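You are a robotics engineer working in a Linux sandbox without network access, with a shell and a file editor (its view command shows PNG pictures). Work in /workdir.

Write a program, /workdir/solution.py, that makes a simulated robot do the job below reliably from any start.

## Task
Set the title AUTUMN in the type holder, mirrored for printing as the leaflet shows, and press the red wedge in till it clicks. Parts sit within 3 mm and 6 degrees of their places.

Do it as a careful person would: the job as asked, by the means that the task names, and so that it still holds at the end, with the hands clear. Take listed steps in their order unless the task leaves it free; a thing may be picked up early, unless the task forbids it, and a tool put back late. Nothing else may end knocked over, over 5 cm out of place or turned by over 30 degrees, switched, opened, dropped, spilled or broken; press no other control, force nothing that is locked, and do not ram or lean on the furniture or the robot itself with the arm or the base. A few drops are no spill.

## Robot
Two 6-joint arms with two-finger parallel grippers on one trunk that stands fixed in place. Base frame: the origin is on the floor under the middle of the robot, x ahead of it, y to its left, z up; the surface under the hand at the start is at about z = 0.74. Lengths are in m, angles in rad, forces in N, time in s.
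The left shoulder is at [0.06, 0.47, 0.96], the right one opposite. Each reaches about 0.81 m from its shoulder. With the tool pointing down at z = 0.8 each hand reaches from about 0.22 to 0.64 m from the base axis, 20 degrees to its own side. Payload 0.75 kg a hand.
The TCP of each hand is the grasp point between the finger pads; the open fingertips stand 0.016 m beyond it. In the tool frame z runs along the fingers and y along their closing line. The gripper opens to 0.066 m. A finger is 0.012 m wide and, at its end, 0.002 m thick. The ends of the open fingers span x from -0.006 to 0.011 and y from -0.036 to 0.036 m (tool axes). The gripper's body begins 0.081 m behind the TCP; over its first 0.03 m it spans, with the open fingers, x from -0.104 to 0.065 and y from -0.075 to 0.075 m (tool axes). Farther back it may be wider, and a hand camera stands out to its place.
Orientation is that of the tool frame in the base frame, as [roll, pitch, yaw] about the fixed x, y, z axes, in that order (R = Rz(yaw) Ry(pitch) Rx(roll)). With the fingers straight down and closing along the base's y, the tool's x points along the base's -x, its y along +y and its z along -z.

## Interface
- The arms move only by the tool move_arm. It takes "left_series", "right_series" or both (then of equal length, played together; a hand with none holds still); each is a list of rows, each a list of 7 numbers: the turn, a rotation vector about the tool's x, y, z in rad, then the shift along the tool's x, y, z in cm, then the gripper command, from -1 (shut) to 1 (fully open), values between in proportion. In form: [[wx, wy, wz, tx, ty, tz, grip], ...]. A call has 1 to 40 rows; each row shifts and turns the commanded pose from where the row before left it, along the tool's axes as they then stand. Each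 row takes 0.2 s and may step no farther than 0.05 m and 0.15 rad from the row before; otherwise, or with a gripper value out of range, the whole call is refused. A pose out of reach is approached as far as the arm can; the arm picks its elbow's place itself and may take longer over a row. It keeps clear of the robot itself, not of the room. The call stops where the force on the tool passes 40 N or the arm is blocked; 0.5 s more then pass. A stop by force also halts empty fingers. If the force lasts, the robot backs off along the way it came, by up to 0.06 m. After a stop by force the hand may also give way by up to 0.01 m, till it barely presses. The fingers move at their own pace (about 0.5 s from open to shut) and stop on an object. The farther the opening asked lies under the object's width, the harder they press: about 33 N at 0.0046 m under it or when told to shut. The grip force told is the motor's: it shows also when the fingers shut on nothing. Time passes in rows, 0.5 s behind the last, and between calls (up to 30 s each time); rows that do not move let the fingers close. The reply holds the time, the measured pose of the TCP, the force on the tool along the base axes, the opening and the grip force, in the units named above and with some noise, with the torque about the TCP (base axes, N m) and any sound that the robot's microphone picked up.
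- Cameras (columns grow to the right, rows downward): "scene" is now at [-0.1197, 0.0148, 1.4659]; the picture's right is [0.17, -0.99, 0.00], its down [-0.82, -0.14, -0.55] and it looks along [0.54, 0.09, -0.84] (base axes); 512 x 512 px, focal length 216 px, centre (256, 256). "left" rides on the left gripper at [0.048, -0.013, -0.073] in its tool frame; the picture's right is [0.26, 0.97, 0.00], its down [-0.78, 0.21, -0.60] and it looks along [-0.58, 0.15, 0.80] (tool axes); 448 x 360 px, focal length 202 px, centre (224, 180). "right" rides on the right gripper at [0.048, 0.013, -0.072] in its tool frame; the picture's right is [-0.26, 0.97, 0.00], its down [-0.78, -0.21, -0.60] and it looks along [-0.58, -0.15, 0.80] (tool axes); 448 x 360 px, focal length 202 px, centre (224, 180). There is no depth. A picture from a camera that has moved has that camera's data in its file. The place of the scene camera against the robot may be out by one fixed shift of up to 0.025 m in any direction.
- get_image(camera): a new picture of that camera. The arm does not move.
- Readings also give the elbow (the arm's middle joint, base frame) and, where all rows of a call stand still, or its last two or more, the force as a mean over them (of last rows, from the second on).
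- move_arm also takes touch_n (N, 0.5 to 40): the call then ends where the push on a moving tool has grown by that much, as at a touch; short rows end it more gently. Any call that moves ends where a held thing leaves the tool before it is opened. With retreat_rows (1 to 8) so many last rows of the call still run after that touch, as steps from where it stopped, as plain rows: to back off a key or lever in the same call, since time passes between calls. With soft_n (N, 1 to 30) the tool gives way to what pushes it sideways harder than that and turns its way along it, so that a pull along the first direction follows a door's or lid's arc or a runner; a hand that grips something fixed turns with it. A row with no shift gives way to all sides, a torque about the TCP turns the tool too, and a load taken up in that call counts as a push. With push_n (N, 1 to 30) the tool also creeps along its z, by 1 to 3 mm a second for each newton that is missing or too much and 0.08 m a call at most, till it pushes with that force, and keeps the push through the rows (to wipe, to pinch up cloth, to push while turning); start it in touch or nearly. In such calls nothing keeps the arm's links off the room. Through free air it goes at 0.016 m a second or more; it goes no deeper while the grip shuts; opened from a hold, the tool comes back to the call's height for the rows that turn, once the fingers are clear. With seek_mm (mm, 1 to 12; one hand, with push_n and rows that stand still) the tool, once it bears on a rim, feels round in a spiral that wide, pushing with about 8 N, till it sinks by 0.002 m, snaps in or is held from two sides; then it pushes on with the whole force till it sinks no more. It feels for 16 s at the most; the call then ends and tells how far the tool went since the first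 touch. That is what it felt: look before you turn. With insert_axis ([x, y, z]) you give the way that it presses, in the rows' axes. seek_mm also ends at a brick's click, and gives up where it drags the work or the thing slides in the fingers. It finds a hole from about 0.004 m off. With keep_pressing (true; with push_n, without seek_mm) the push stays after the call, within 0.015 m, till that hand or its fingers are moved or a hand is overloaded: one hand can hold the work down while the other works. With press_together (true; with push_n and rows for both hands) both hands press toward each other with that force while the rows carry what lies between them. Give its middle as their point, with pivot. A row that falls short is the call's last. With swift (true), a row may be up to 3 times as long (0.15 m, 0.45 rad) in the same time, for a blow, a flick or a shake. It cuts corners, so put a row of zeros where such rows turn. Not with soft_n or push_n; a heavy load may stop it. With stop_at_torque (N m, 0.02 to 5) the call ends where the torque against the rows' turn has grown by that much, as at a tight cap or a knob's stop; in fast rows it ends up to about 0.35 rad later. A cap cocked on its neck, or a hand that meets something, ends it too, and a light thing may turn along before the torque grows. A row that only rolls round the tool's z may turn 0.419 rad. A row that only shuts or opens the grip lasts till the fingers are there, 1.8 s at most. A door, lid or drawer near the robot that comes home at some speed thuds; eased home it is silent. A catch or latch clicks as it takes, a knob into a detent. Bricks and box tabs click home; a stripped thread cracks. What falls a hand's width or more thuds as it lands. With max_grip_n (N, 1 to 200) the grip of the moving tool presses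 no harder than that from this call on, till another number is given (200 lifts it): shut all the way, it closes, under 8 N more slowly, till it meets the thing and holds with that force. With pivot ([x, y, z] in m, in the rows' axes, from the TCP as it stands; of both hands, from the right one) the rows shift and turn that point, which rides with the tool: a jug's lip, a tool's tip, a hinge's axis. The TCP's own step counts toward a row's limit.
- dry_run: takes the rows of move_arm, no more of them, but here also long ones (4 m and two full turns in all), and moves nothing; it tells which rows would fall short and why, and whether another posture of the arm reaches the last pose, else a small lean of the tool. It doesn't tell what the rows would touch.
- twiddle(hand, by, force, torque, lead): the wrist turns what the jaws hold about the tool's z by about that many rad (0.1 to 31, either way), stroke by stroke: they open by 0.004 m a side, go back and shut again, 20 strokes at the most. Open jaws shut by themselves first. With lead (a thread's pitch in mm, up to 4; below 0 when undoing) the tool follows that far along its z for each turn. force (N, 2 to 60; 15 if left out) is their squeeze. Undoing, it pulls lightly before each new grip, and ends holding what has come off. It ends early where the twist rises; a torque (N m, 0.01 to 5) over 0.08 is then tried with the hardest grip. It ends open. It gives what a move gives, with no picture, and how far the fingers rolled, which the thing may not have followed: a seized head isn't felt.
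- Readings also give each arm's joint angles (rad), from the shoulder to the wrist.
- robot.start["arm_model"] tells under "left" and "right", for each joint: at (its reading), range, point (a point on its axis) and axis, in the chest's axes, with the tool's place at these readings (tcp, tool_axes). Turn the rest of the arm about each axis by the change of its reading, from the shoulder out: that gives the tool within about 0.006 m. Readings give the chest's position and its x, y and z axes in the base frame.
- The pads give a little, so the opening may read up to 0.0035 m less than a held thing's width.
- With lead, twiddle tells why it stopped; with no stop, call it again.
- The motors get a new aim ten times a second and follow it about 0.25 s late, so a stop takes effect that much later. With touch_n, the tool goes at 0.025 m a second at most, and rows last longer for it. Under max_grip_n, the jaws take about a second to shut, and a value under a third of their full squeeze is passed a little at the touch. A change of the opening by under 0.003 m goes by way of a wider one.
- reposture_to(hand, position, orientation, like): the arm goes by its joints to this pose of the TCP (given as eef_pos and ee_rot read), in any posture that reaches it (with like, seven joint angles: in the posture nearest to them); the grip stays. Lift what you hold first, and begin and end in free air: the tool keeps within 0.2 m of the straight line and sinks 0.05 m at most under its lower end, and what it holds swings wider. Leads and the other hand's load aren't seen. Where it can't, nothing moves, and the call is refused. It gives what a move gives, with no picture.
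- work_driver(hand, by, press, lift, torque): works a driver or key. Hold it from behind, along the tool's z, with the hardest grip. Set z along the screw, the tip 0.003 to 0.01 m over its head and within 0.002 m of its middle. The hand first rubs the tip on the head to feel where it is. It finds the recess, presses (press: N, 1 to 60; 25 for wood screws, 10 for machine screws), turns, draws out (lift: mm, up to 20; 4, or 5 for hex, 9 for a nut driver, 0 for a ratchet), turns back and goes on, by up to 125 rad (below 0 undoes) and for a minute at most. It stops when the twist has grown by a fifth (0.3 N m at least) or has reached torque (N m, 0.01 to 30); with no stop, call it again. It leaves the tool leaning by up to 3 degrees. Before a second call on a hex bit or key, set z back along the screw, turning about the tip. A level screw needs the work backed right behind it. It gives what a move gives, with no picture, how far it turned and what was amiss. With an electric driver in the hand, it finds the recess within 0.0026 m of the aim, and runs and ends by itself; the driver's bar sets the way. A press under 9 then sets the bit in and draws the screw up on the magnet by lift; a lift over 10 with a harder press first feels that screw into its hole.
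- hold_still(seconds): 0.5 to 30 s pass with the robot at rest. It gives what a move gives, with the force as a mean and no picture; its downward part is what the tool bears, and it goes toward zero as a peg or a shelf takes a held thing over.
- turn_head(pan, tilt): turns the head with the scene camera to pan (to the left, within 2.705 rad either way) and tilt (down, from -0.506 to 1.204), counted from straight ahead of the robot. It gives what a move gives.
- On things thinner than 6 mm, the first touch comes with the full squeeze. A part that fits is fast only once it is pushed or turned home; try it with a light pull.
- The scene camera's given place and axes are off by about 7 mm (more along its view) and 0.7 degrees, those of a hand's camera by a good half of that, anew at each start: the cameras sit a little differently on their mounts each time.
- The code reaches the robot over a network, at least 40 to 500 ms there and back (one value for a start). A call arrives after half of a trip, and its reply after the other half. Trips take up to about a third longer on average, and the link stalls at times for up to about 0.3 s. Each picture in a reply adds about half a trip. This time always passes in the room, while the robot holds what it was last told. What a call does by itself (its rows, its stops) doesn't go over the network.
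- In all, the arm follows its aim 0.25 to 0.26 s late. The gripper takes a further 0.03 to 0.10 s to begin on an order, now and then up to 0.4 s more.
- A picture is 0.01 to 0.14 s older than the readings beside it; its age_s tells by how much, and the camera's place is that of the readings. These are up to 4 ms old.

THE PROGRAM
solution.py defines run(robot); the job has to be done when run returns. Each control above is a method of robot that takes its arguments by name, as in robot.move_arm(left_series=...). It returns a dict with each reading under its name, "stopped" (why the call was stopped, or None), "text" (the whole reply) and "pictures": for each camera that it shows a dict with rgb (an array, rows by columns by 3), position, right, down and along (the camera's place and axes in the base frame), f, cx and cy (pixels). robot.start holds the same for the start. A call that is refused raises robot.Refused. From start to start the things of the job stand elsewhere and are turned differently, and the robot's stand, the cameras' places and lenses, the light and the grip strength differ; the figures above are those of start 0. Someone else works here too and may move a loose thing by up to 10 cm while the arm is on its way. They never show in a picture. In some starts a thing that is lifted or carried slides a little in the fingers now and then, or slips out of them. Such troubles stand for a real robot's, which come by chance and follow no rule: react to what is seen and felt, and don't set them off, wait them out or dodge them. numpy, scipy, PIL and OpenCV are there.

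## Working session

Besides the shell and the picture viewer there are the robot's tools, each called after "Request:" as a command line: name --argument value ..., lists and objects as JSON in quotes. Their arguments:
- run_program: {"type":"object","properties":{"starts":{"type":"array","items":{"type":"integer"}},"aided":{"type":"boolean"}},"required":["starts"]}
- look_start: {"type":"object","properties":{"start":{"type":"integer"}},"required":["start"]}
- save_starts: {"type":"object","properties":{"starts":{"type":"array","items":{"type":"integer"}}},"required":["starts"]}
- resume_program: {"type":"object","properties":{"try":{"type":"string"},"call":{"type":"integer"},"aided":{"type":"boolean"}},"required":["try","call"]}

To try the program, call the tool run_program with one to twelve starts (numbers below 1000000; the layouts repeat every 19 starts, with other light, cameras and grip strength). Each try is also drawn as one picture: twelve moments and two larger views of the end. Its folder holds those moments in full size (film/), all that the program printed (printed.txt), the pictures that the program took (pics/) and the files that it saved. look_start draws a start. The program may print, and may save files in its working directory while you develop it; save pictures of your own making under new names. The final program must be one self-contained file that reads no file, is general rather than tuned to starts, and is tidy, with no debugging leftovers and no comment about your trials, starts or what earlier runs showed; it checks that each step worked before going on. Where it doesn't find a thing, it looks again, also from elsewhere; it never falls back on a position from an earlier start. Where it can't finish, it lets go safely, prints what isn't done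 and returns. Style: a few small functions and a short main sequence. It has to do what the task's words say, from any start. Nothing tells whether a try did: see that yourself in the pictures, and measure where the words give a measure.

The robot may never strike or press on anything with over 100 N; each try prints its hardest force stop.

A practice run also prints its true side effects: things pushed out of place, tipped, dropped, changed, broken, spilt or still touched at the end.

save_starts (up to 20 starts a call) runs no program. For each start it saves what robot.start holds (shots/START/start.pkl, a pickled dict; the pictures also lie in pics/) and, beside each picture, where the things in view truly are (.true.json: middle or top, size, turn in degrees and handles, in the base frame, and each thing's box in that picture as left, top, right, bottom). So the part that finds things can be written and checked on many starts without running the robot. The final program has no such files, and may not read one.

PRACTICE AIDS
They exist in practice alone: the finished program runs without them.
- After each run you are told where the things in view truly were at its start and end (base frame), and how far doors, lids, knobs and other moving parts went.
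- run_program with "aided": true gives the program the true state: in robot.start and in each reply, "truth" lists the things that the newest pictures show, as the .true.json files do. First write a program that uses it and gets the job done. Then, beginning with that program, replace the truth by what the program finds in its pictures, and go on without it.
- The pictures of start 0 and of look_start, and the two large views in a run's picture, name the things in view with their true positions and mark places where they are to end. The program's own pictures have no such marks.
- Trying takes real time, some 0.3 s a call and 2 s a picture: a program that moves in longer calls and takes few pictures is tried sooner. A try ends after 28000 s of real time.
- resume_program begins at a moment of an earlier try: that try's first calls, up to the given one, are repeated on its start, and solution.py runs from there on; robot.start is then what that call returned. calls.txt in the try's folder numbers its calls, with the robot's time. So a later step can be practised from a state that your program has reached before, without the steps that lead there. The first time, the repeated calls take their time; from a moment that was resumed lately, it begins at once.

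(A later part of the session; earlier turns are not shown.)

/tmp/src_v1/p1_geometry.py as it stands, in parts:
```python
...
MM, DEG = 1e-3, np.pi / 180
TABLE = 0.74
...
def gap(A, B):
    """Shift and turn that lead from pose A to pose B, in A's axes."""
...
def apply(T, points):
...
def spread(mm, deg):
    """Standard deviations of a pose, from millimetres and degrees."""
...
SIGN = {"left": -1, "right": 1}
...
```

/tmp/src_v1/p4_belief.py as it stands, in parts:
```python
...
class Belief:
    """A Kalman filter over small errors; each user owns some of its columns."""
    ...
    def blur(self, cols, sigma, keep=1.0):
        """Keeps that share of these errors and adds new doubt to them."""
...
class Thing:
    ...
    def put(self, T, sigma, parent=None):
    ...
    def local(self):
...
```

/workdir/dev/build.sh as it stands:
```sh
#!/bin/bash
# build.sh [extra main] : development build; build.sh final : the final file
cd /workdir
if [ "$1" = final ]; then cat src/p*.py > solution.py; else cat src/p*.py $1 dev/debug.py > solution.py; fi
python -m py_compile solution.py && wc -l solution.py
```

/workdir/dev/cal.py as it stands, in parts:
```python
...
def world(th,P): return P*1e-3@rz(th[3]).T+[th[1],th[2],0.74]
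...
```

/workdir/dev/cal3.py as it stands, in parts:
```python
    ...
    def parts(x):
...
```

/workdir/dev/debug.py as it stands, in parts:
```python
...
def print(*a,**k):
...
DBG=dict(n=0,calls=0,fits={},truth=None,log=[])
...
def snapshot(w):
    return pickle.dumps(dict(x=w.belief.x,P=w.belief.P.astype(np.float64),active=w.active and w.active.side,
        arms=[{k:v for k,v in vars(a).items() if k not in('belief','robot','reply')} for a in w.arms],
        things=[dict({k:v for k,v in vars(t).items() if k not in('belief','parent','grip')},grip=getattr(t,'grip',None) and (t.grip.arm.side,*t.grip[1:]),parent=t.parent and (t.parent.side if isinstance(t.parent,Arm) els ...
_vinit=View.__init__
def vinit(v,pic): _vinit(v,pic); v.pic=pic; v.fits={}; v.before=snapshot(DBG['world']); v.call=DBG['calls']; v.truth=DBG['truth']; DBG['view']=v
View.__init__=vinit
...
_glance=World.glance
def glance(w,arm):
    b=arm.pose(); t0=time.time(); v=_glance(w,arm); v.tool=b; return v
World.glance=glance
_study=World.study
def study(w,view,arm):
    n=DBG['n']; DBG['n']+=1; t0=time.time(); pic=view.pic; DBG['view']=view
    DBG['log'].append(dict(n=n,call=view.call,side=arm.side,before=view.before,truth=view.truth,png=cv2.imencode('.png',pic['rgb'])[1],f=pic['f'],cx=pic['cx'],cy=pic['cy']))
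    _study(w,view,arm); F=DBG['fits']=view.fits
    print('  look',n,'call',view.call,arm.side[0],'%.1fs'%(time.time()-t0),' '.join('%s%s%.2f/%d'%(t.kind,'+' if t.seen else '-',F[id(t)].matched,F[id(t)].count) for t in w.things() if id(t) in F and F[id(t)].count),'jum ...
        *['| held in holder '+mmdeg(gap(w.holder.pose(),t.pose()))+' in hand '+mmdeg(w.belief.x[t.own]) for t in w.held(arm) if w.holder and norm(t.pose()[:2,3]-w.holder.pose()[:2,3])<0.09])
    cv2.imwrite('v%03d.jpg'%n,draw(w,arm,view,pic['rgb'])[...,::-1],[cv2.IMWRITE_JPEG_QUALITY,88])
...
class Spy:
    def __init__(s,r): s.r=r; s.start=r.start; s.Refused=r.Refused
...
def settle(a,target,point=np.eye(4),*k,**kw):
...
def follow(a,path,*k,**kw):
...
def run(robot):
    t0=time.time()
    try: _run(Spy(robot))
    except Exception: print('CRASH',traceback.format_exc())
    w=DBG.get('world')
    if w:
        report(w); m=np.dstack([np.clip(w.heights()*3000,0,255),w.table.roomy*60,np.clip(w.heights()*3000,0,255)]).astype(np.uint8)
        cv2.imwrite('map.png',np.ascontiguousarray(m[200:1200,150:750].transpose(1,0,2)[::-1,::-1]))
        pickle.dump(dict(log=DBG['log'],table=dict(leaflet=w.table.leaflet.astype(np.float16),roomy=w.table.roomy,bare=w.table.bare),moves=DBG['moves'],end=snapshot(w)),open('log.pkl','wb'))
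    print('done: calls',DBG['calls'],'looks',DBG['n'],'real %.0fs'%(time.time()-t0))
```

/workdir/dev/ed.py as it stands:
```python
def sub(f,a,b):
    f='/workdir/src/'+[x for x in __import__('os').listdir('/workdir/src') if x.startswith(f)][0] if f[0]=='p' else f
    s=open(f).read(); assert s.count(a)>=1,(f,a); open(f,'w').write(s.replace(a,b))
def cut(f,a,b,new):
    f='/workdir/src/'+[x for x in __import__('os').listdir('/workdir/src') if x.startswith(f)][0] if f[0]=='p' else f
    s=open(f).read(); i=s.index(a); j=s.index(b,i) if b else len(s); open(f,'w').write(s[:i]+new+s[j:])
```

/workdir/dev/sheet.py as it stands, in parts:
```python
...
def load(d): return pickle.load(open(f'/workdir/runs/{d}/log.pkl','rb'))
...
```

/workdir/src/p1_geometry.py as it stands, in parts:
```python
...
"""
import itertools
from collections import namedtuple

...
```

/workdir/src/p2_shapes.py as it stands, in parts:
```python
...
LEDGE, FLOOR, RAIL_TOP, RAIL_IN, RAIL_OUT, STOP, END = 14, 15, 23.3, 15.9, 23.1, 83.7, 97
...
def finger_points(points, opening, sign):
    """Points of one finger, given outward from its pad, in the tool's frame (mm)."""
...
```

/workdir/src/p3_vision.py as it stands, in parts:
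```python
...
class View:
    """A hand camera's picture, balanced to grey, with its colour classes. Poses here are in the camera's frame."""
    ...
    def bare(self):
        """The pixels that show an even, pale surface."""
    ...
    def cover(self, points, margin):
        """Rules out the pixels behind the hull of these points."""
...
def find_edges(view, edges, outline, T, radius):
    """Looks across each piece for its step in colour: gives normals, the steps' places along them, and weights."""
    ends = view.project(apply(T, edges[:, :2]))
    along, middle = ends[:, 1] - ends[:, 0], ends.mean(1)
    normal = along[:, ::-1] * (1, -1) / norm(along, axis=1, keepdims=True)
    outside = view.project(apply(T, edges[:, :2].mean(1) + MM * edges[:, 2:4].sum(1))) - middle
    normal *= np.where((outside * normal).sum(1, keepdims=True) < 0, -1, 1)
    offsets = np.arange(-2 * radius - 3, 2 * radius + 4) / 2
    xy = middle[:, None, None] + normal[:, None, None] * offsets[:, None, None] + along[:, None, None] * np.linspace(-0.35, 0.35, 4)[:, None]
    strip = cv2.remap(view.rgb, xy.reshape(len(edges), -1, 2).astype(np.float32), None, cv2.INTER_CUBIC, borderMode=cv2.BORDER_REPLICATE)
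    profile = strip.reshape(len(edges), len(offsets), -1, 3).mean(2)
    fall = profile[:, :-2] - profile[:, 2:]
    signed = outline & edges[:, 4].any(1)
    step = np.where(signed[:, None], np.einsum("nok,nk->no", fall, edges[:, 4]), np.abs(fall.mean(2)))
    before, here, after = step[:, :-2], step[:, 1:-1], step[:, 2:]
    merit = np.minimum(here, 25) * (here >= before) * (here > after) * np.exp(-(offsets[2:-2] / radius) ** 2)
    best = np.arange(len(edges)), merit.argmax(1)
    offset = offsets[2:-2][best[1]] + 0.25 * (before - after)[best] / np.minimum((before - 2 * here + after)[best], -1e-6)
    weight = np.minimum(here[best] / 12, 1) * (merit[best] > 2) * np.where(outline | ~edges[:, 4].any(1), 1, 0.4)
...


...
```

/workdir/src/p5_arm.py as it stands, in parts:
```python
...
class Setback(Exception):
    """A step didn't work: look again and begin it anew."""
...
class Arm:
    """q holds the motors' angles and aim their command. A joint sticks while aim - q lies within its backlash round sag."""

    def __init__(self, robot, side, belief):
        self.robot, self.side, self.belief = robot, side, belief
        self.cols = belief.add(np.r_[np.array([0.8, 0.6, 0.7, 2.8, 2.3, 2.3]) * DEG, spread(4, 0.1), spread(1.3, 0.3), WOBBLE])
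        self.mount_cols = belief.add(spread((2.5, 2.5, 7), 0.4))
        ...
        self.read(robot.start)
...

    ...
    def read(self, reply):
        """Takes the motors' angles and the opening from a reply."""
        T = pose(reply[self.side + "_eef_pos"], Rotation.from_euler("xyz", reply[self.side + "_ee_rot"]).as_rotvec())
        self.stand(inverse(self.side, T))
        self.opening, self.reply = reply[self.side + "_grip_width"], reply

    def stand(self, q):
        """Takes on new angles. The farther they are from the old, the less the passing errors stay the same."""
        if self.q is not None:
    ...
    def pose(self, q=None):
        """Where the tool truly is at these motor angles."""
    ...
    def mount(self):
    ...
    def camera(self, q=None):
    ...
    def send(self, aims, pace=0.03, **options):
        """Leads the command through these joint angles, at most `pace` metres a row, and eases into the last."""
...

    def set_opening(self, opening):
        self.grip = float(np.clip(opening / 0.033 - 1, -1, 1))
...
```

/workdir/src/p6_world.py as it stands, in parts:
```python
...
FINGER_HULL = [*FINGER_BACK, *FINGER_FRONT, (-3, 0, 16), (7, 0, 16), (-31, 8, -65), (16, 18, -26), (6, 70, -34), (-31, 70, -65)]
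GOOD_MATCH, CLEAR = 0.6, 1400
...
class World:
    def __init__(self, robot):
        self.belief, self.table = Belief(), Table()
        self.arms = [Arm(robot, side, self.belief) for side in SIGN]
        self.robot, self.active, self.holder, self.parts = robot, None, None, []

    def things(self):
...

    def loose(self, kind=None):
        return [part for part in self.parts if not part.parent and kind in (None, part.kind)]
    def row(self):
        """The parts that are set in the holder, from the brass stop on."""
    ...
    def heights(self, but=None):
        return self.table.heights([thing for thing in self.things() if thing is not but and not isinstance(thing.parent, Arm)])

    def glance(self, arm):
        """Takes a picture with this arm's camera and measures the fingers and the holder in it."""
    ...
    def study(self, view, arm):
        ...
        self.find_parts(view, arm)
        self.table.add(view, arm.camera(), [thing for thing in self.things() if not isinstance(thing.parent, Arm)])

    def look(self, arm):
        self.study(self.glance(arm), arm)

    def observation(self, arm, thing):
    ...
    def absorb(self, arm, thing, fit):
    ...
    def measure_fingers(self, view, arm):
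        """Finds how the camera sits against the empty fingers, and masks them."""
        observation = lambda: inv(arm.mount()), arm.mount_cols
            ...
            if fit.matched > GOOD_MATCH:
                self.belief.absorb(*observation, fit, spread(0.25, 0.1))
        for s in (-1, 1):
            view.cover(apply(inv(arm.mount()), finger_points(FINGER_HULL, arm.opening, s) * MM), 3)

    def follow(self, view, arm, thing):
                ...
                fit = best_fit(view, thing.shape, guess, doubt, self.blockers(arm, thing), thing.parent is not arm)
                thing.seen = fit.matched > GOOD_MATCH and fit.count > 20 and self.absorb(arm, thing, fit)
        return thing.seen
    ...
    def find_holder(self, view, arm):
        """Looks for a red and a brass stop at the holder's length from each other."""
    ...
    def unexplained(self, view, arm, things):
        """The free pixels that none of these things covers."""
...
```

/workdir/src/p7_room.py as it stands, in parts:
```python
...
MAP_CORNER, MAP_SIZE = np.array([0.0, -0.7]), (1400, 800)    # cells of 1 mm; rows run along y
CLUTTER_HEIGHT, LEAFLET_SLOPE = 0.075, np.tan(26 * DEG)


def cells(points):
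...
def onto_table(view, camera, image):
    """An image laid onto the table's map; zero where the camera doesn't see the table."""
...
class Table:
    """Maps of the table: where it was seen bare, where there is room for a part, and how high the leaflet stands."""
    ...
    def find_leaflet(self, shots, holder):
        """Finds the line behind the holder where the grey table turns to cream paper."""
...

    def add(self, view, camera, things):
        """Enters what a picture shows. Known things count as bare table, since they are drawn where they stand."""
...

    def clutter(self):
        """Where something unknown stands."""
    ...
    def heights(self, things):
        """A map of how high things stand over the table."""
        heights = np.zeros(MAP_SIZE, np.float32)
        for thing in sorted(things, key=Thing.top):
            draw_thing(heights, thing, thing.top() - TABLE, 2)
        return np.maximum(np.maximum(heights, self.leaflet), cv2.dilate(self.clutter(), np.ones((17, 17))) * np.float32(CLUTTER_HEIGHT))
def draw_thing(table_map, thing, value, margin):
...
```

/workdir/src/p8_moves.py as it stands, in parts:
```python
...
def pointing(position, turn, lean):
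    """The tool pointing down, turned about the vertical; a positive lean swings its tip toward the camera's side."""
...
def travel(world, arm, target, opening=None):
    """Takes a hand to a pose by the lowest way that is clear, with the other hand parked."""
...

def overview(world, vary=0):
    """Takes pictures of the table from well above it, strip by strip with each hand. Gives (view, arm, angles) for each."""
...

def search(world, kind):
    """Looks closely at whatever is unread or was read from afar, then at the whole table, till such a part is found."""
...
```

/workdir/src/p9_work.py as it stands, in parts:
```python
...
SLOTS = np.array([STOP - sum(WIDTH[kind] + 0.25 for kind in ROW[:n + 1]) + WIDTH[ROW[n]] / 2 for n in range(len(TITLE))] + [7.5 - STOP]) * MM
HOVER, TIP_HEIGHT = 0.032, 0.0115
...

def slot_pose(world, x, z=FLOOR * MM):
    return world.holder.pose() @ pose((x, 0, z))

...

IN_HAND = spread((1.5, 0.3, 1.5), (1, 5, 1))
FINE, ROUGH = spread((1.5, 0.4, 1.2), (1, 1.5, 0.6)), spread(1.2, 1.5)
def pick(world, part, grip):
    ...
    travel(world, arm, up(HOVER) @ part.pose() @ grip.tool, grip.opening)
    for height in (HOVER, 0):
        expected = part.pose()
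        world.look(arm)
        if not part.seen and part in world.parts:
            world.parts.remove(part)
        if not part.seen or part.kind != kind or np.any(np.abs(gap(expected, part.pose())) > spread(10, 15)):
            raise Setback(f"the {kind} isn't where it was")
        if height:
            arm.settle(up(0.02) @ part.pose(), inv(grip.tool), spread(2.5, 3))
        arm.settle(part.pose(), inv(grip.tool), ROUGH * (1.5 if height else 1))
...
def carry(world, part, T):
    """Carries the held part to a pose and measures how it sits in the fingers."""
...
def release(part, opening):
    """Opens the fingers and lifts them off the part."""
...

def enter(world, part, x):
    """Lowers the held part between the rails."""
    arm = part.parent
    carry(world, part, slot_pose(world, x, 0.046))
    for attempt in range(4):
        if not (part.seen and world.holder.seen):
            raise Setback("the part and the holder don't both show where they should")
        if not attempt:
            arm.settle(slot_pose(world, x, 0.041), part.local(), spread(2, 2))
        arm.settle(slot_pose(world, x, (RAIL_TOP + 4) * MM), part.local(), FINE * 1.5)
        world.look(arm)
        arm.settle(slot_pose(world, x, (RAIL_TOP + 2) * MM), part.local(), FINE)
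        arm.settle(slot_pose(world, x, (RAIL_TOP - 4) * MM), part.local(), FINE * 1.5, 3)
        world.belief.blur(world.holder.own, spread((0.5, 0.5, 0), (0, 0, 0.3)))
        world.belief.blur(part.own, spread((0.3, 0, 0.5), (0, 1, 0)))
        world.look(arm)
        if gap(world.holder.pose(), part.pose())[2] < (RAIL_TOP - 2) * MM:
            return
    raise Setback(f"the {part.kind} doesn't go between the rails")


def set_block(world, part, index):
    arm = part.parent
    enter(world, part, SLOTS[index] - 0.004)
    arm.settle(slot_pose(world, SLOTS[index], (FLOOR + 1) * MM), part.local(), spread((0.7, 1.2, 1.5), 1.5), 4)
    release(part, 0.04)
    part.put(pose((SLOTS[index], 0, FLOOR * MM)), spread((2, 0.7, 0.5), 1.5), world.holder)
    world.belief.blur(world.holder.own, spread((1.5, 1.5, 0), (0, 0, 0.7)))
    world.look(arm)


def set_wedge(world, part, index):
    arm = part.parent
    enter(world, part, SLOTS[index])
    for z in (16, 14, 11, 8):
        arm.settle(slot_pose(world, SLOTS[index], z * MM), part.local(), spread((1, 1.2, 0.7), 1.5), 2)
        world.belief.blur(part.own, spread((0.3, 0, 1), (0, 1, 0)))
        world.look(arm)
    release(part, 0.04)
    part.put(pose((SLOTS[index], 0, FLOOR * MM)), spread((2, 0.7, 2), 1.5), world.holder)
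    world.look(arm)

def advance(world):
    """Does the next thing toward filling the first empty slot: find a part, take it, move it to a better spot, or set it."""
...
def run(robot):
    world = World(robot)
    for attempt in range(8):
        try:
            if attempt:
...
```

```bash
cd /workdir; cp -r src src_bak1; cat > /tmp/e1.py <<'EOF'
exec(open('dev/ed.py').read())
# 1 edges
sub('p3','''    step = np.where(signed[:, None], np.einsum("nok,nk->no", fall, edges[:, 4]), np.abs(fall.mean(2)))
''','''    contrast, coloured = np.abs(fall.mean(2)), edges[:, 4].sum(1, keepdims=True) > -0.1
    step = np.where(signed[:, None], np.einsum("nok,nk->no", fall, edges[:, 4]) + 0.3 * contrast * coloured, contrast)
''')
# 2 fingers
cut('p6','    def glance(self, arm):','    def study(','''    def latched(self):
        """Whether the wedge was heard to click in, and hasn't been heard to come loose since."""
        heard = " ".join(self.sounds)
        return heard.rfind("snap") > heard.rfind("pop")

    def photo(self, arm):
        return View(self.robot.get_image(camera=arm.side)["pictures"][arm.side])

    def glance(self, view, arm):
        """Measures the fingers and the holder in a picture."""
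        self.measure_fingers(view, arm)
        for s in (-1, 1):
            view.cover(apply(inv(arm.mount()), finger_points(FINGER_HULL, arm.opening, s) * MM), 3)
        if not (self.holder and self.follow(view, arm, self.holder)):
            self.find_holder(view, arm)

''')
sub('p6','''        self.study(self.glance(arm), arm)
''','''        view = self.photo(arm)
        self.glance(view, arm)
        self.study(view, arm)
''')
sub('p6','''        """Finds how the camera sits against the empty fingers, and masks them."""''','''        """Finds how the camera sits against the empty fingers."""''')
sub('p6','''                self.belief.absorb(*observation, fit, spread(0.25, 0.1))
        for s in (-1, 1):
            view.cover(apply(inv(arm.mount()), finger_points(FINGER_HULL, arm.opening, s) * MM), 3)
''','''                self.belief.absorb(*observation, fit, spread(0.25, 0.1))
''')
sub('p6','''        self.belief, self.table = Belief(), Table()
        self.arms = [Arm(robot, side, self.belief) for side in SIGN]
''','''        self.belief, self.table, self.sounds = Belief(), Table(), []
        self.arms = [Arm(robot, side, self.belief, self.sounds) for side in SIGN]
''')
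sub('p6','fit.matched > GOOD_MATCH and fit.count > 20 and','fit.matched > GOOD_MATCH and fit.count > (10 if thing.parent is arm else 20) and')
sub('p5','''    def __init__(self, robot, side, belief):
        self.robot, self.side, self.belief = robot, side, belief
''','''    def __init__(self, robot, side, belief, sounds):
        self.robot, self.side, self.belief, self.sounds = robot, side, belief, sounds
''')
sub('p5','''        """Takes the motors' angles and the opening from a reply."""''','''        """Takes the motors' angles, the opening and the sounds from a reply."""''')
sub('p5','''        self.opening, self.reply = reply[self.side + "_grip_width"], reply
''','''        self.opening, self.reply = reply[self.side + "_grip_width"], reply
        self.sounds += [line for line in reply.get("text", "").split("\\n") if "heard" in line]
''')
sub('p5','''    def set_opening(self, opening):''','''    def relax(self, sag):
        """Stops pressing: brings the command back to where it lay with the hand in free air."""
        self.sag = sag
        self.send([self.q + sag], pace=0.008)

    def set_opening(self, opening):''')
cut('p8','def overview(','def search(','''Shot = namedtuple("Shot", "view arm q opening")


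def overview(world, arm, vary):
    """Takes pictures of one half of the table from well above it."""
    shots, s = [], SIGN[arm.side]
    for x, turn, lean, opening in ((0.3, -10, 3, 0.066), (0.37, 10, -8, 0.05), (0.41, -5, -22, 0.066)):
        place = (x - 0.015 * vary, -s * (0.13 - 0.03 * vary), TABLE + 0.19 + 0.03 * (vary % 2))
        travel(world, arm, pointing(place, s * (turn + 15 * vary) * DEG, lean * DEG), opening)
        shots.append(Shot(world.photo(arm), arm, arm.q, arm.opening))
    # The fingers are the one thing that is dark in the same place in both wide-open pictures.
    both = copy.copy(shots[0].view)
    both.rgb = np.maximum(shots[0].view.rgb, shots[-1].view.rgb)
    world.measure_fingers(both, arm)
    return shots


def replay(world, shots):
    """Gives each shot's view and arm, with the arm taken as standing where it then stood."""
    for view, arm, q, opening in shots + [Shot(None, arm, arm.q, arm.opening) for arm in world.arms]:
        arm.stand(q)
        arm.opening = opening
        if view:
            yield view, arm


def survey(world, vary=0):
    """Finds the holder, the leaflet behind it, the parts, and whatever else stands on the table."""
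    shots = [shot for arm in sorted(world.arms, key=lambda arm: arm is not world.active) for shot in overview(world, arm, vary)]
    found = False
    for view, arm in replay(world, shots):
        world.glance(view, arm)
        found = found or world.holder and world.holder.seen
    if not found:
        raise Setback("the holder isn't to be seen")
    world.table.bare[:] = world.table.roomy[:] = 0
    if not world.table.leaflet.any():
        world.table.find_leaflet([(view, arm.camera()) for view, arm in replay(world, shots)], world.holder.pose()[:3, 3])
    for view, arm in replay(world, shots):
        world.study(view, arm)


''')
sub('p1','import itertools\n','import copy\nimport itertools\n')
# 5 table
cut('p7','    def add(self, view, camera, things):','    def clutter(','''    def add(self, view, camera, things, known):
        """Enters what a picture shows. Known things, and the pixels that they cover, count as bare table."""
        laid = (onto_table(view, camera, view.bare) > 0.5).astype(np.uint8)
        for thing in things:
            draw_thing(laid, thing, 1, 8)
        self.bare |= laid | (onto_table(view, camera, known) > 0.5)
        self.roomy |= (cv2.distanceTransform(laid, cv2.DIST_L2, 3) > 24) & (self.leaflet == 0)

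''')
sub('p6','''        self.table.add(view, arm.camera(), [thing for thing in self.things() if not isinstance(thing.parent, Arm)])
''','''        known = view.free - self.unexplained(view, arm, [thing for thing in self.lying() if thing.seen])
        self.table.add(view, arm.camera(), self.lying(), known)
''')
sub('p6','''        return self.table.heights([thing for thing in self.things() if thing is not but and not isinstance(thing.parent, Arm)])
''','''        return self.table.heights([thing for thing in self.lying() if thing is not but])
''')
sub('p6','''    def loose(self''','''    def lying(self):
        return [thing for thing in self.things() if not isinstance(thing.parent, Arm)]

    def loose(self''')
sub('p7','''        heights = np.zeros(MAP_SIZE, np.float32)
''','''        heights = np.zeros(MAP_SIZE, np.float32)
        heights[:, :round(ROBOT_FRONT / MM)] = ROBOT_HEIGHT
''')
sub('p7','''CLUTTER_HEIGHT, LEAFLET_SLOPE = 0.075, np.tan(26 * DEG)
''','''CLUTTER_HEIGHT, LEAFLET_SLOPE = 0.075, np.tan(26 * DEG)
ROBOT_FRONT, ROBOT_HEIGHT = 0.2, 0.095                       # the plate that the robot stands on
''')
# 6 pick
cut('p9','    for height in (HOVER, 0):','        if height:\n','''    for height in (HOVER, 0):
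        expected = part.pose()
        world.look(arm)
        if height and not part.seen and part in world.parts:
            world.parts.remove(part)
        if part not in world.parts or part.kind != kind or np.any(np.abs(gap(expected, part.pose())) > spread(10, 15)):
            raise Setback(f"the {kind} isn't where it was")
''')
sub('p9','IN_HAND = spread((1.5, 0.3, 1.5), (1, 5, 1))','IN_HAND = spread((1.5, 0.45, 1.5), (1, 5, 1))')
cut('p9','def enter(','def advance(','''def enter(world, part, x):
    """Lowers the held part between the rails; where it lands on one, tries again a little to the side."""
    arm, side = part.parent, 0
    carry(world, part, slot_pose(world, x, 0.046))
    for aside in (0, 0.4, 0.8, 0, -0.5, 1.2, -1):
        if not (part.seen and world.holder.seen):
            raise Setback("the part and the holder don't both show where they should")
        if not side:
            arm.settle(slot_pose(world, x, 0.041), part.local(), spread(2, 2))
        arm.settle(slot_pose(world, x, (RAIL_TOP + 4) * MM, side * aside * MM), part.local(), FINE * 1.5)
        world.look(arm)
        arm.settle(slot_pose(world, x, (RAIL_TOP + 2) * MM, side * aside * MM), part.local(), FINE)
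        sag = arm.sag
        arm.settle(slot_pose(world, x, (RAIL_TOP - 4) * MM, side * aside * MM), part.local(), FINE * 1.5, 3)
        world.belief.blur(world.holder.own, spread((0.5, 0.5, 0), (0, 0, 0.3)))
        world.belief.blur(part.own, spread((0.3, 0.1, 0.5), (0, 1, 0)))
        world.look(arm)
        _, y, z = gap(world.holder.pose(), part.pose())[:3]
        if z < (RAIL_TOP - 2) * MM:
            return sag
        side = side or -np.sign(y)
    raise Setback(f"the {part.kind} doesn't go between the rails")


def leave_in_holder(world, part, sag):
    """Lets go of a part in the holder and looks how it lies there."""
    arm = part.parent
    arm.relax(sag)
    x = gap(world.holder.pose(), part.pose())[0]
    release(part, 0.04)
    part.put(pose((x, 0, FLOOR * MM)), spread((2, 0.7, 1), 1.5), world.holder)
    world.belief.blur(world.holder.own, spread((1.5, 1.5, 0), (0, 0, 0.7)))
    world.look(arm)


def set_block(world, part, index):
    sag = enter(world, part, SLOTS[index] - 0.004)
    part.parent.settle(slot_pose(world, SLOTS[index], (FLOOR + 1) * MM), part.local(), spread((0.7, 1.2, 1.5), 1.5), 4)
    leave_in_holder(world, part, sag)


def press(world, arm, point):
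    """Presses a point that rides with the tool down at the wedge's place, harder by steps, till the wedge clicks."""
    for _ in range(16):
        if world.latched() or arm.reply[arm.side + "_wrist_force"][2] > 30:
            return
        z = gap(world.holder.pose(), arm.pose() @ point)[2]
        arm.settle(slot_pose(world, SLOTS[-1], z - 0.003), point, spread((1.2, 1.2, 0.7), 1.5), 1)


def set_wedge(world, part, index):
    sag = enter(world, part, SLOTS[index])
    press(world, part.parent, part.local())
    leave_in_holder(world, part, sag)


''')
sub('p9','''def slot_pose(world, x, z=FLOOR * MM):
    return world.holder.pose() @ pose((x, 0, z))''','''def slot_pose(world, x, z=FLOOR * MM, y=0):
    return world.holder.pose() @ pose((x, y, z))''')
sub('p9','range(8):\n        try','range(12):\n        try')
# debug
sub('dev/debug.py','''def glance(w,arm):
    b=arm.pose(); t0=time.time(); v=_glance(w,arm); v.tool=b; return v
''','''def glance(w,v,arm):
    v.tool=arm.pose(); v.before=snapshot(w); DBG['view']=v; _glance(w,v,arm)
''')
sub('dev/debug.py',"if k not in('belief','robot','reply')}","if k not in('belief','robot','reply','sounds')}")
sub('dev/debug.py',"v.fits={}; v.before=snapshot(DBG['world']); v.call","v.fits={}; v.call")
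sub('dev/debug.py',"    print('done: calls'","    print('latched',w.latched(),'row',''.join(p.kind[0] for p in w.row()),'done: calls'")
EOF
python /tmp/e1.py; dev/build.sh; cat dev/rep.py dev/lib.py dev/vs.py; python -c "
import pickle;d=pickle.load(open('shots/0/start.pkl','rb'));print(d.keys()); print(d['text'][:600])"; grep -rh heard runs/015*/*/trace.txt | head; ls runs | tail -5
```

```text
1324 solution.py
# replay of new-format logs
exec(open('/workdir/dev/lib.py').read())
import json
def loadlog(run): return pickle.load(open(f'/workdir/runs/{run}/log.pkl','rb'))
START={'left_eef_pos':[0.27,0.1,1.07],'left_ee_rot':[3.129,0,3.138],'left_grip_width':0.066,'right_eef_pos':[0.27,-0.1,1.07],'right_ee_rot':[3.129,0,3.138],'right_grip_width':0.066}
def restore(b,L=None):
    s=pickle.loads(b); w=World(FakeRobot(START)); w.belief.x,w.belief.P=s['x'].copy(),s['P'].copy()
    for a,d in zip(w.arms,s['arms']): vars(a).update(d)
    ts=[]; w.active=s.get('active') and w.arms[s['active']=='right']
    for d in s['things']:
        t=Thing.__new__(Thing); vars(t).update(d); t.belief=w.belief; ts.append(t)
        if t.kind=='holder': w.holder=t
        else: w.parts.append(t)
    for t in ts:
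        if getattr(t,'grip',None): t.grip=Grip(w.arms[t.grip[0]=='right'],*t.grip[1:])
        t.parent={None:None,'holder':w.holder,'left':w.arms[0],'right':w.arms[1]}[t.parent]
    if L is not None and 'table' in L: vars(w.table).update(leaflet=L['table']['leaflet'].astype(np.float32),roomy=L['table']['roomy'].copy(),bare=L['table']['bare'].copy())
    return w
def pic(e): return dict(rgb=cv2.imdecode(e['png'],1),f=e['f'],cx=e['cx'],cy=e['cy'])
def armof(w,e): return w.arms[e['side']=='right']
import sys,glob,pickle,time
sys.path.insert(0,'/workdir/dev')
from sheet import *
for f in sorted(glob.glob('/workdir/src/p*.py')): exec(compile(open(f).read(),f,'exec'))
np.set_printoptions(suppress=True,linewidth=200,precision=3)
class FakeRobot:
    def __init__(s,start): s.start=start
def draw(w,arm,view,rgb,s=2):
    o=cv2.resize(np.ascontiguousarray((255*(rgb/255.)**0.7).astype(np.uint8)),None,fx=s,fy=s,interpolation=cv2.INTER_CUBIC)
    c,_=cv2.findContours(cv2.resize(view.free,None,fx=s,fy=s,interpolation=0),cv2.RETR_LIST,cv2.CHAIN_APPROX_SIMPLE); cv2.drawContours(o,c,-1,(0,0,255),1)
    for t in w.things():
        T=inv(arm.camera())@t.pose()
        e,ol=visible_edges(view,t.shape,T,w.blockers(arm,t),t.parent is not arm)
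        for p in view.project(apply(T,e[:,:2].mean(1))): cv2.circle(o,tuple(int(x) for x in ((p+.5)*s-.5)*16),16,(0,255,0) if t.seen else (255,0,255),-1,cv2.LINE_AA,4)
        if len(e):
            p=view.project(T[:3,3])*s; f=getattr(t,'fit',None)
            cv2.putText(o,t.kind+(' %.2f'%f.matched if f else ''),(int(p[0])+20,int(p[1])-20),0,0.6,(255,255,0),2)
    return o
def report(w,truth):
    for t in w.things():
        T=t.pose(); nm='type holder' if t.kind=='holder' else 'locking wedge' if t.kind=='wedge' else f'letter-{t.kind.lower()} type block'
        c=[x for x in truth if x['name']==nm]
        if not c: print('  ',t.kind,T[:3,3],'not in truth'); continue
        c=min(c,key=lambda x:norm(T[:2,3]-x['centre'][:2])); a=(np.degrees(np.arctan2(T[1,0],T[0,0]))-c['yaw']+180)%360-180
        print('  ',t.kind,T[:3,3],'err mm',((T[:2,3]-c['centre'][:2])*1e3).round(1),'deg %.1f'%a,'clar %d'%t.clarity)
# vs.py run cols scale n...   overlay sheet ; prefix p for raw pictures
import sys,glob; sys.path.insert(0,'/workdir/dev')
from sheet import *
run=sys.argv[1]; ims=[]
P=sorted(glob.glob(f'/workdir/runs/{run}/pics/*.png'))
for n in sys.argv[4:]:
    f=P[int(n[1:])] if n[0]=='p' else f'/workdir/runs/{run}/v{int(n):03d}.jpg'
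    im=cv2.imread(f)[...,::-1]
    ims.append(cv2.resize(im,(896,720),interpolation=cv2.INTER_CUBIC))
sheet(ims,'a.png',int(sys.argv[2]),float(sys.argv[3]),sys.argv[4:])
dict_keys(['stopped', 'text', 'time_s', 'left_eef_pos', 'left_ee_rot', 'left_wrist_force', 'left_torque', 'left_grip_width', 'left_grasp_force', 'left_joint angles', 'left_elbow', 'right_eef_pos', 'right_ee_rot', 'right_wrist_force', 'right_torque', 'right_grip_width', 'right_grasp_force', 'right_joint angles', 'right_elbow', 'chest position', 'chest axes', 'head pan, tilt', 'pictures', 'arm_model'])
time_s: 0.0
left_eef_pos: [0.2707, 0.1009, 1.0764]
left_ee_rot: [3.129, -0.007, 3.138]
left_wrist_force: [-0.2, -0.5, -0.7]
left_torque: [0.01, 0.04, -0.01]
left_grip_width: 0.066
left_grasp_force: 0.0
left_joint angles: [1.052, 0.246, 0.0, 1.192, 0.002, 1.719, 1.047]
left_elbow: [0.1249, 0.3562, 1.2359]
right_eef_pos: [0.3243, -0.1384, 1.0513]
right_ee_rot: [-3.129, -0.011, -3.138]
right_wrist_force: [-0.4, 0.1, -0.2]
right_torque: [0.02, 0.01, -0.01]
right_grip_width: 0.066
right_grasp_force: 0.1
right_joint angles: [0.897, 0.234, 0.0, 1.293, 0.002, 1.632, 0.892]
right_elbow: [0.1399, -0.369
014_start6
015_start1
015_start12
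015_start6
016_start6grep: runs/015*/*/trace.txt: No such file or directory
```

Request:
run_program --starts '[1,12,2,5,11,14]' --aided true

```text
start 1: the program ran to its end; ended at 613 s after 374 calls; force stops 0; side effects: none; picture: runs/017_start1/film.png
truly, at the start (base frame, m): type holder middle [0.408, -0.037, 0.753], turned 89.0 degrees; letter-a type block middle [0.303, 0.131, 0.752], turned 41.0 degrees; letter-u type block middle [0.435, -0.222, 0.752], turned -142.0 degrees; letter-t type block middle [0.381, -0.194, 0.752], turned -102.0 degrees; letter-u type block middle [0.384, -0.268, 0.752], turned 23.0 degrees; letter-m type block middle [0.285, -0.203, 0.752], turned -161.0 degrees; letter-n type block middle [0.427, 0.131, 0.752], turned -122.0 degrees; locking wedge middle [0.333, 0.061, 0.75], turned -98.0 degrees; letter-v type block middle [0.331, -0.005, 0.752], turned -95.0 degrees; letter-w type block middle [0.276, -0.067, 0.752], turned -86.0 degrees; stove pillar middle [0.296, -0.381, 0.773], turned -90.0 degrees; stove pillar middle [0.296, -0.427, 0.773], turned -90.0 degrees; tealight middle [0.436, -0.425, 0.747], turned -90.0 degrees; type leaflet middle [0.597, -0.126, 0.873], turned -89.0 degrees; stove pillar middle [0.296, -0.473, 0.773], turned -90.0 degrees; pillar rack middle [0.296, -0.45, 0.746], turned -90.0 degrees
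truly, at the end (base frame, m): type holder middle [0.409, -0.035, 0.753], turned 90.0 degrees; letter-a type block middle [0.409, 0.035, 0.766], turned 89.0 degrees; letter-u type block middle [0.408, -0.042, 0.77], turned 79.0 degrees; letter-t type block middle [0.409, -0.013, 0.766], turned 89.0 degrees; letter-u type block middle [0.409, 0.01, 0.766], turned 89.0 degrees; letter-m type block middle [0.404, -0.071, 0.771], turned 87.0 degrees; letter-n type block middle [0.413, -0.183, 0.752], turned 51.0 degrees; locking wedge middle [0.41, -0.104, 0.764], turned -90.0 degrees; stove pillar middle [0.296, -0.381, 0.773], turned -90.0 degrees; stove pillar middle [0.296, -0.427, 0.773], turned -90.0 degrees; stove pillar middle [0.296, -0.473, 0.773], turned -90.0 degrees; pillar rack middle [0.296, -0.45, 0.746], turned -90.0 degrees; seal handle middle [0.296, -0.519, 0.777], turned -90.0 degrees; tealight middle [0.436, -0.425, 0.747], turned -90.0 degrees; door lever middle [0.556, 0.411, 1.021], turned to -0.0 degrees (shut 0.0, open 40.0); square seal head middle [0.311, -0.6, 0.75], turned -78.0 degrees
truly, parts that move: door turns from 0 (shut) to 100 (open) degrees: 0 at the start, 0 to 0 on the way, 0 at the end; door lever turns from 0 (shut) to 40 (open) degrees: -0 at the start, -0 to -0 on the way, -0 at the end
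the M isn't where it was
the M isn't where it was
the wedge doesn't go between the rails
latched False row AUTUMNw done: calls 374 looks 83 real 653s

start 12: the program ran to its end; ended at 491 s after 283 calls; force stops 0; side effects: none; picture: runs/017_start12/film.png
truly, at the start (base frame, m): type holder middle [0.48, 0.098, 0.753], turned -95.0 degrees; letter-a type block middle [0.324, 0.2, 0.752], turned 65.0 degrees; letter-u type block middle [0.303, -0.101, 0.752], turned -32.0 degrees; letter-t type block middle [0.402, 0.01, 0.752], turned -142.0 degrees; letter-u type block middle [0.435, -0.223, 0.752], turned -16.0 degrees; letter-m type block middle [0.449, -0.158, 0.752], turned 115.0 degrees; letter-n type block middle [0.455, 0.246, 0.752], turned 82.0 degrees; locking wedge middle [0.336, 0.278, 0.75], turned 147.0 degrees; letter-v type block middle [0.381, 0.095, 0.752], turned -95.0 degrees; letter-w type block middle [0.326, 0.033, 0.752], turned -86.0 degrees; stove pillar middle [0.346, -0.281, 0.773], turned -90.0 degrees; type leaflet middle [0.639, 0.057, 0.873], turned -89.0 degrees; stove pillar middle [0.346, -0.327, 0.773], turned -90.0 degrees; stove pillar middle [0.346, -0.373, 0.773], turned -90.0 degrees; pillar rack middle [0.346, -0.35, 0.746], turned -90.0 degrees; seal handle middle [0.346, -0.419, 0.777], turned -90.0 degrees
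truly, at the end (base frame, m): type holder middle [0.48, 0.098, 0.753], turned -95.0 degrees; letter-a type block middle [0.474, 0.028, 0.766], turned -95.0 degrees; letter-u type block middle [0.476, 0.052, 0.766], turned -95.0 degrees; letter-t type block middle [0.478, 0.074, 0.766], turned -95.0 degrees; letter-u type block middle [0.48, 0.095, 0.766], turned -95.0 degrees; letter-m type block middle [0.482, 0.122, 0.766], turned -95.0 degrees; letter-n type block middle [0.485, 0.151, 0.766], turned -95.0 degrees; locking wedge middle [0.487, 0.173, 0.764], turned 86.0 degrees; seal handle middle [0.346, -0.419, 0.777], turned -90.0 degrees; stove pillar middle [0.346, -0.373, 0.773], turned -90.0 degrees; stove pillar middle [0.346, -0.327, 0.773], turned -90.0 degrees; stove pillar middle [0.346, -0.281, 0.773], turned -90.0 degrees; pillar rack middle [0.346, -0.35, 0.746], turned -90.0 degrees; square seal head middle [0.361, -0.5, 0.75], turned -78.0 degrees; tealight middle [0.486, -0.325, 0.747], turned -90.0 degrees; sealing set board middle [0.466, -0.475, 0.747], turned -90.0 degrees
!! call 278 ['heard: snap']
latched True row AUTUMNw done: calls 283 looks 61 real 432s

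start 2: the program ran to its end; ended at 1504 s after 607 calls; force stops 0; side effects: none; picture: runs/017_start2/film.png
truly, at the start (base frame, m): type holder middle [0.534, -0.026, 0.753], turned -95.0 degrees; letter-a type block middle [0.504, 0.121, 0.752], turned -136.0 degrees; letter-u type block middle [0.342, -0.11, 0.752], turned -156.0 degrees; letter-t type block middle [0.502, -0.275, 0.752], turned -94.0 degrees; letter-u type block middle [0.416, 0.146, 0.752], turned -80.0 degrees; letter-m type block middle [0.416, -0.191, 0.752], turned 70.0 degrees; letter-n type block middle [0.41, -0.115, 0.752], turned -139.0 degrees; locking wedge middle [0.48, 0.177, 0.75], turned 81.0 degrees; letter-w type block middle [0.376, -0.017, 0.752], turned -86.0 degrees; stove pillar middle [0.396, -0.331, 0.773], turned -90.0 degrees; letter-v type block middle [0.431, 0.045, 0.752], turned -95.0 degrees; stove pillar middle [0.396, -0.377, 0.773], turned -90.0 degrees; stove pillar middle [0.396, -0.423, 0.773], turned -90.0 degrees; pillar rack middle [0.396, -0.4, 0.746], turned -90.0 degrees; seal handle middle [0.396, -0.469, 0.777], turned -90.0 degrees; tealight middle [0.536, -0.375, 0.747], turned -90.0 degrees
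truly, at the end (base frame, m): type holder middle [0.534, -0.026, 0.753], turned -95.0 degrees; letter-a type block middle [0.528, -0.097, 0.766], turned -95.0 degrees; letter-u type block middle [0.53, -0.073, 0.766], turned -95.0 degrees; letter-t type block middle [0.532, -0.051, 0.766], turned -95.0 degrees; letter-u type block middle [0.533, -0.029, 0.766], turned -95.0 degrees; letter-m type block middle [0.536, -0.002, 0.766], turned -95.0 degrees; letter-n type block middle [0.539, 0.027, 0.766], turned -95.0 degrees; locking wedge middle [0.541, 0.049, 0.765], turned -94.0 degrees; stove pillar middle [0.396, -0.377, 0.773], turned -90.0 degrees; stove pillar middle [0.396, -0.331, 0.773], turned -90.0 degrees; stove pillar middle [0.396, -0.423, 0.773], turned -90.0 degrees; pillar rack middle [0.396, -0.4, 0.746], turned -90.0 degrees; tealight middle [0.536, -0.375, 0.747], turned -90.0 degrees; sealing set board middle [0.516, -0.525, 0.747], turned -90.0 degrees; melting spoon middle [0.376, -0.664, 0.748], turned -90.0 degrees; door lever middle [0.656, 0.461, 1.021], turned to -0.0 degrees (shut 0.0, open 40.0)
truly, parts that move: door lever turns from 0 (shut) to 40 (open) degrees: -0 at the start, -0 to -0 on the way, -0 at the end
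the A isn't where it was
no T is to be seen
no T is to be seen
no T is to be seen
no T is to be seen
latched False row AUTUMNw done: calls 607 looks 197 real 1286s

start 5: the program ran to its end; ended at 810 s after 333 calls; force stops 0; side effects: none; picture: runs/017_start5/film.png
truly, at the start (base frame, m): type holder middle [0.523, 0.05, 0.753], turned -91.0 degrees; letter-a type block middle [0.428, 0.189, 0.752], turned -151.0 degrees; letter-u type block middle [0.489, -0.244, 0.752], turned -170.0 degrees; letter-t type block middle [0.493, -0.092, 0.752], turned 85.0 degrees; letter-u type block middle [0.378, 0.127, 0.752], turned 122.0 degrees; letter-m type block middle [0.461, -0.145, 0.752], turned 72.0 degrees; letter-n type block middle [0.359, 0.05, 0.752], turned 85.0 degrees; locking wedge middle [0.547, -0.09, 0.75], turned -103.0 degrees; stove pillar middle [0.396, -0.331, 0.773], turned -90.0 degrees; stove pillar middle [0.396, -0.377, 0.773], turned -90.0 degrees; letter-w type block middle [0.376, -0.017, 0.752], turned -86.0 degrees; letter-v type block middle [0.431, 0.045, 0.752], turned -95.0 degrees; stove pillar middle [0.396, -0.423, 0.773], turned -90.0 degrees; pillar rack middle [0.396, -0.4, 0.746], turned -90.0 degrees; tealight middle [0.536, -0.375, 0.747], turned -90.0 degrees; seal handle middle [0.396, -0.469, 0.777], turned -90.0 degrees
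truly, at the end (base frame, m): type holder middle [0.523, 0.049, 0.753], turned -91.0 degrees; letter-a type block middle [0.523, -0.021, 0.766], turned -91.0 degrees; letter-u type block middle [0.489, -0.244, 0.752], turned -170.0 degrees; letter-t type block middle [0.523, 0.025, 0.766], turned -91.0 degrees; letter-u type block middle [0.523, 0.003, 0.766], turned -91.0 degrees; letter-m type block middle [0.461, -0.145, 0.752], turned 72.0 degrees; letter-n type block middle [0.359, 0.05, 0.752], turned 85.0 degrees; locking wedge middle [0.547, -0.09, 0.75], turned -103.0 degrees; stove pillar middle [0.396, -0.331, 0.773], turned -90.0 degrees; stove pillar middle [0.396, -0.377, 0.773], turned -90.0 degrees; stove pillar middle [0.396, -0.423, 0.773], turned -90.0 degrees; seal handle middle [0.396, -0.469, 0.777], turned -90.0 degrees; pillar rack middle [0.396, -0.4, 0.746], turned -90.0 degrees; square seal head middle [0.411, -0.55, 0.75], turned -78.0 degrees; tealight middle [0.536, -0.375, 0.747], turned -90.0 degrees; sealing set board middle [0.516, -0.525, 0.747], turned -90.0 degrees
the T isn't where it was
the T isn't where it was
the T isn't where it was
the T isn't where it was
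the T isn't where it was
the T isn't where it was
the U isn't where it was
the U isn't where it was
the U isn't where it was
the U isn't where it was
the U isn't where it was
the U isn't where it was
latched False row AUT done: calls 333 looks 109 real 693s

start 11: the program ran to its end; ended at 549 s after 297 calls; force stops 0; side effects: none; picture: runs/017_start11/film.png
truly, at the start (base frame, m): type holder middle [0.519, 0.04, 0.753], turned -81.0 degrees; letter-a type block middle [0.407, 0.096, 0.752], turned -2.0 degrees; letter-u type block middle [0.419, -0.094, 0.752], turned 70.0 degrees; letter-t type block middle [0.375, -0.154, 0.752], turned -62.0 degrees; letter-u type block middle [0.506, -0.099, 0.752], turned -162.0 degrees; letter-m type block middle [0.368, -0.218, 0.752], turned -142.0 degrees; letter-n type block middle [0.429, 0.146, 0.752], turned 32.0 degrees; locking wedge middle [0.354, -0.105, 0.75], turned 95.0 degrees; letter-v type block middle [0.431, 0.045, 0.752], turned -95.0 degrees; letter-w type block middle [0.376, -0.017, 0.752], turned -86.0 degrees; stove pillar middle [0.396, -0.331, 0.773], turned -90.0 degrees; stove pillar middle [0.396, -0.377, 0.773], turned -90.0 degrees; type leaflet middle [0.691, 0.024, 0.873], turned -92.0 degrees; stove pillar middle [0.396, -0.423, 0.773], turned -90.0 degrees; pillar rack middle [0.396, -0.4, 0.746], turned -90.0 degrees; door lever middle [0.656, 0.461, 1.021], turned to -0.0 degrees (shut 0.0, open 40.0)
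truly, at the end (base frame, m): type holder middle [0.519, 0.04, 0.753], turned -80.0 degrees; letter-a type block middle [0.532, -0.029, 0.766], turned -80.0 degrees; letter-u type block middle [0.52, 0.038, 0.766], turned -81.0 degrees; letter-t type block middle [0.524, 0.016, 0.766], turned -80.0 degrees; letter-u type block middle [0.528, -0.006, 0.766], turned -80.0 degrees; letter-m type block middle [0.515, 0.064, 0.766], turned -81.0 degrees; letter-n type block middle [0.511, 0.093, 0.766], turned -81.0 degrees; locking wedge middle [0.507, 0.115, 0.765], turned 99.0 degrees; stove pillar middle [0.396, -0.377, 0.773], turned -90.0 degrees; stove pillar middle [0.396, -0.331, 0.773], turned -90.0 degrees; stove pillar middle [0.396, -0.423, 0.773], turned -90.0 degrees; seal handle middle [0.396, -0.469, 0.777], turned -90.0 degrees; pillar rack middle [0.396, -0.4, 0.746], turned -90.0 degrees; tealight middle [0.536, -0.375, 0.747], turned -90.0 degrees; sealing set board middle [0.516, -0.525, 0.747], turned -90.0 degrees; melting spoon middle [0.376, -0.664, 0.748], turned -90.0 degrees
truly, parts that move: door lever turns from 0 (shut) to 40 (open) degrees: -0 at the start, -0 to -0 on the way, -0 at the end
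!! call 292 ['heard: snap']
!! call 293 ['heard: pop']
latched False row AUTUMNw done: calls 297 looks 72 real 466s

start 14: the program ran to its end; ended at 639 s after 333 calls; force stops 0; side effects: none; picture: runs/017_start14/film.png
truly, at the start (base frame, m): type holder middle [0.518, 0.031, 0.753], turned 75.0 degrees; letter-a type block middle [0.408, 0.177, 0.752], turned 81.0 degrees; letter-u type block middle [0.505, -0.166, 0.752], turned 156.0 degrees; letter-t type block middle [0.348, -0.089, 0.752], turned 6.0 degrees; letter-u type block middle [0.398, -0.093, 0.752], turned -95.0 degrees; letter-m type block middle [0.405, -0.178, 0.752], turned -157.0 degrees; letter-n type block middle [0.352, 0.143, 0.752], turned 113.0 degrees; locking wedge middle [0.452, -0.193, 0.75], turned -9.0 degrees; stove pillar middle [0.396, -0.331, 0.773], turned -90.0 degrees; letter-w type block middle [0.376, -0.017, 0.752], turned -86.0 degrees; stove pillar middle [0.396, -0.377, 0.773], turned -90.0 degrees; letter-v type block middle [0.431, 0.045, 0.752], turned -95.0 degrees; stove pillar middle [0.396, -0.423, 0.773], turned -90.0 degrees; pillar rack middle [0.396, -0.4, 0.746], turned -90.0 degrees; tealight middle [0.536, -0.375, 0.747], turned -90.0 degrees; seal handle middle [0.396, -0.469, 0.777], turned -90.0 degrees
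truly, at the end (base frame, m): type holder middle [0.518, 0.031, 0.753], turned 75.0 degrees; letter-a type block middle [0.536, 0.099, 0.766], turned 75.0 degrees; letter-u type block middle [0.518, 0.034, 0.766], turned 74.0 degrees; letter-t type block middle [0.524, 0.055, 0.766], turned 74.0 degrees; letter-u type block middle [0.529, 0.076, 0.766], turned 74.0 degrees; letter-m type block middle [0.511, 0.007, 0.766], turned 74.0 degrees; letter-n type block middle [0.503, -0.021, 0.766], turned 74.0 degrees; locking wedge middle [0.497, -0.042, 0.765], turned -107.0 degrees; stove pillar middle [0.396, -0.377, 0.773], turned -90.0 degrees; stove pillar middle [0.396, -0.331, 0.773], turned -90.0 degrees; stove pillar middle [0.396, -0.423, 0.773], turned -90.0 degrees; seal handle middle [0.396, -0.469, 0.777], turned -90.0 degrees; pillar rack middle [0.396, -0.4, 0.746], turned -90.0 degrees; square seal head middle [0.411, -0.55, 0.75], turned -78.0 degrees; tealight middle [0.536, -0.375, 0.747], turned -90.0 degrees; sealing set board middle [0.516, -0.525, 0.747], turned -90.0 degrees
truly, parts that move: door lever turns from 0 (shut) to 40 (open) degrees: -0 at the start, -0 to -0 on the way, -0 at the end
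latched False row AUTUMNw done: calls 333 looks 77 real 601s
```

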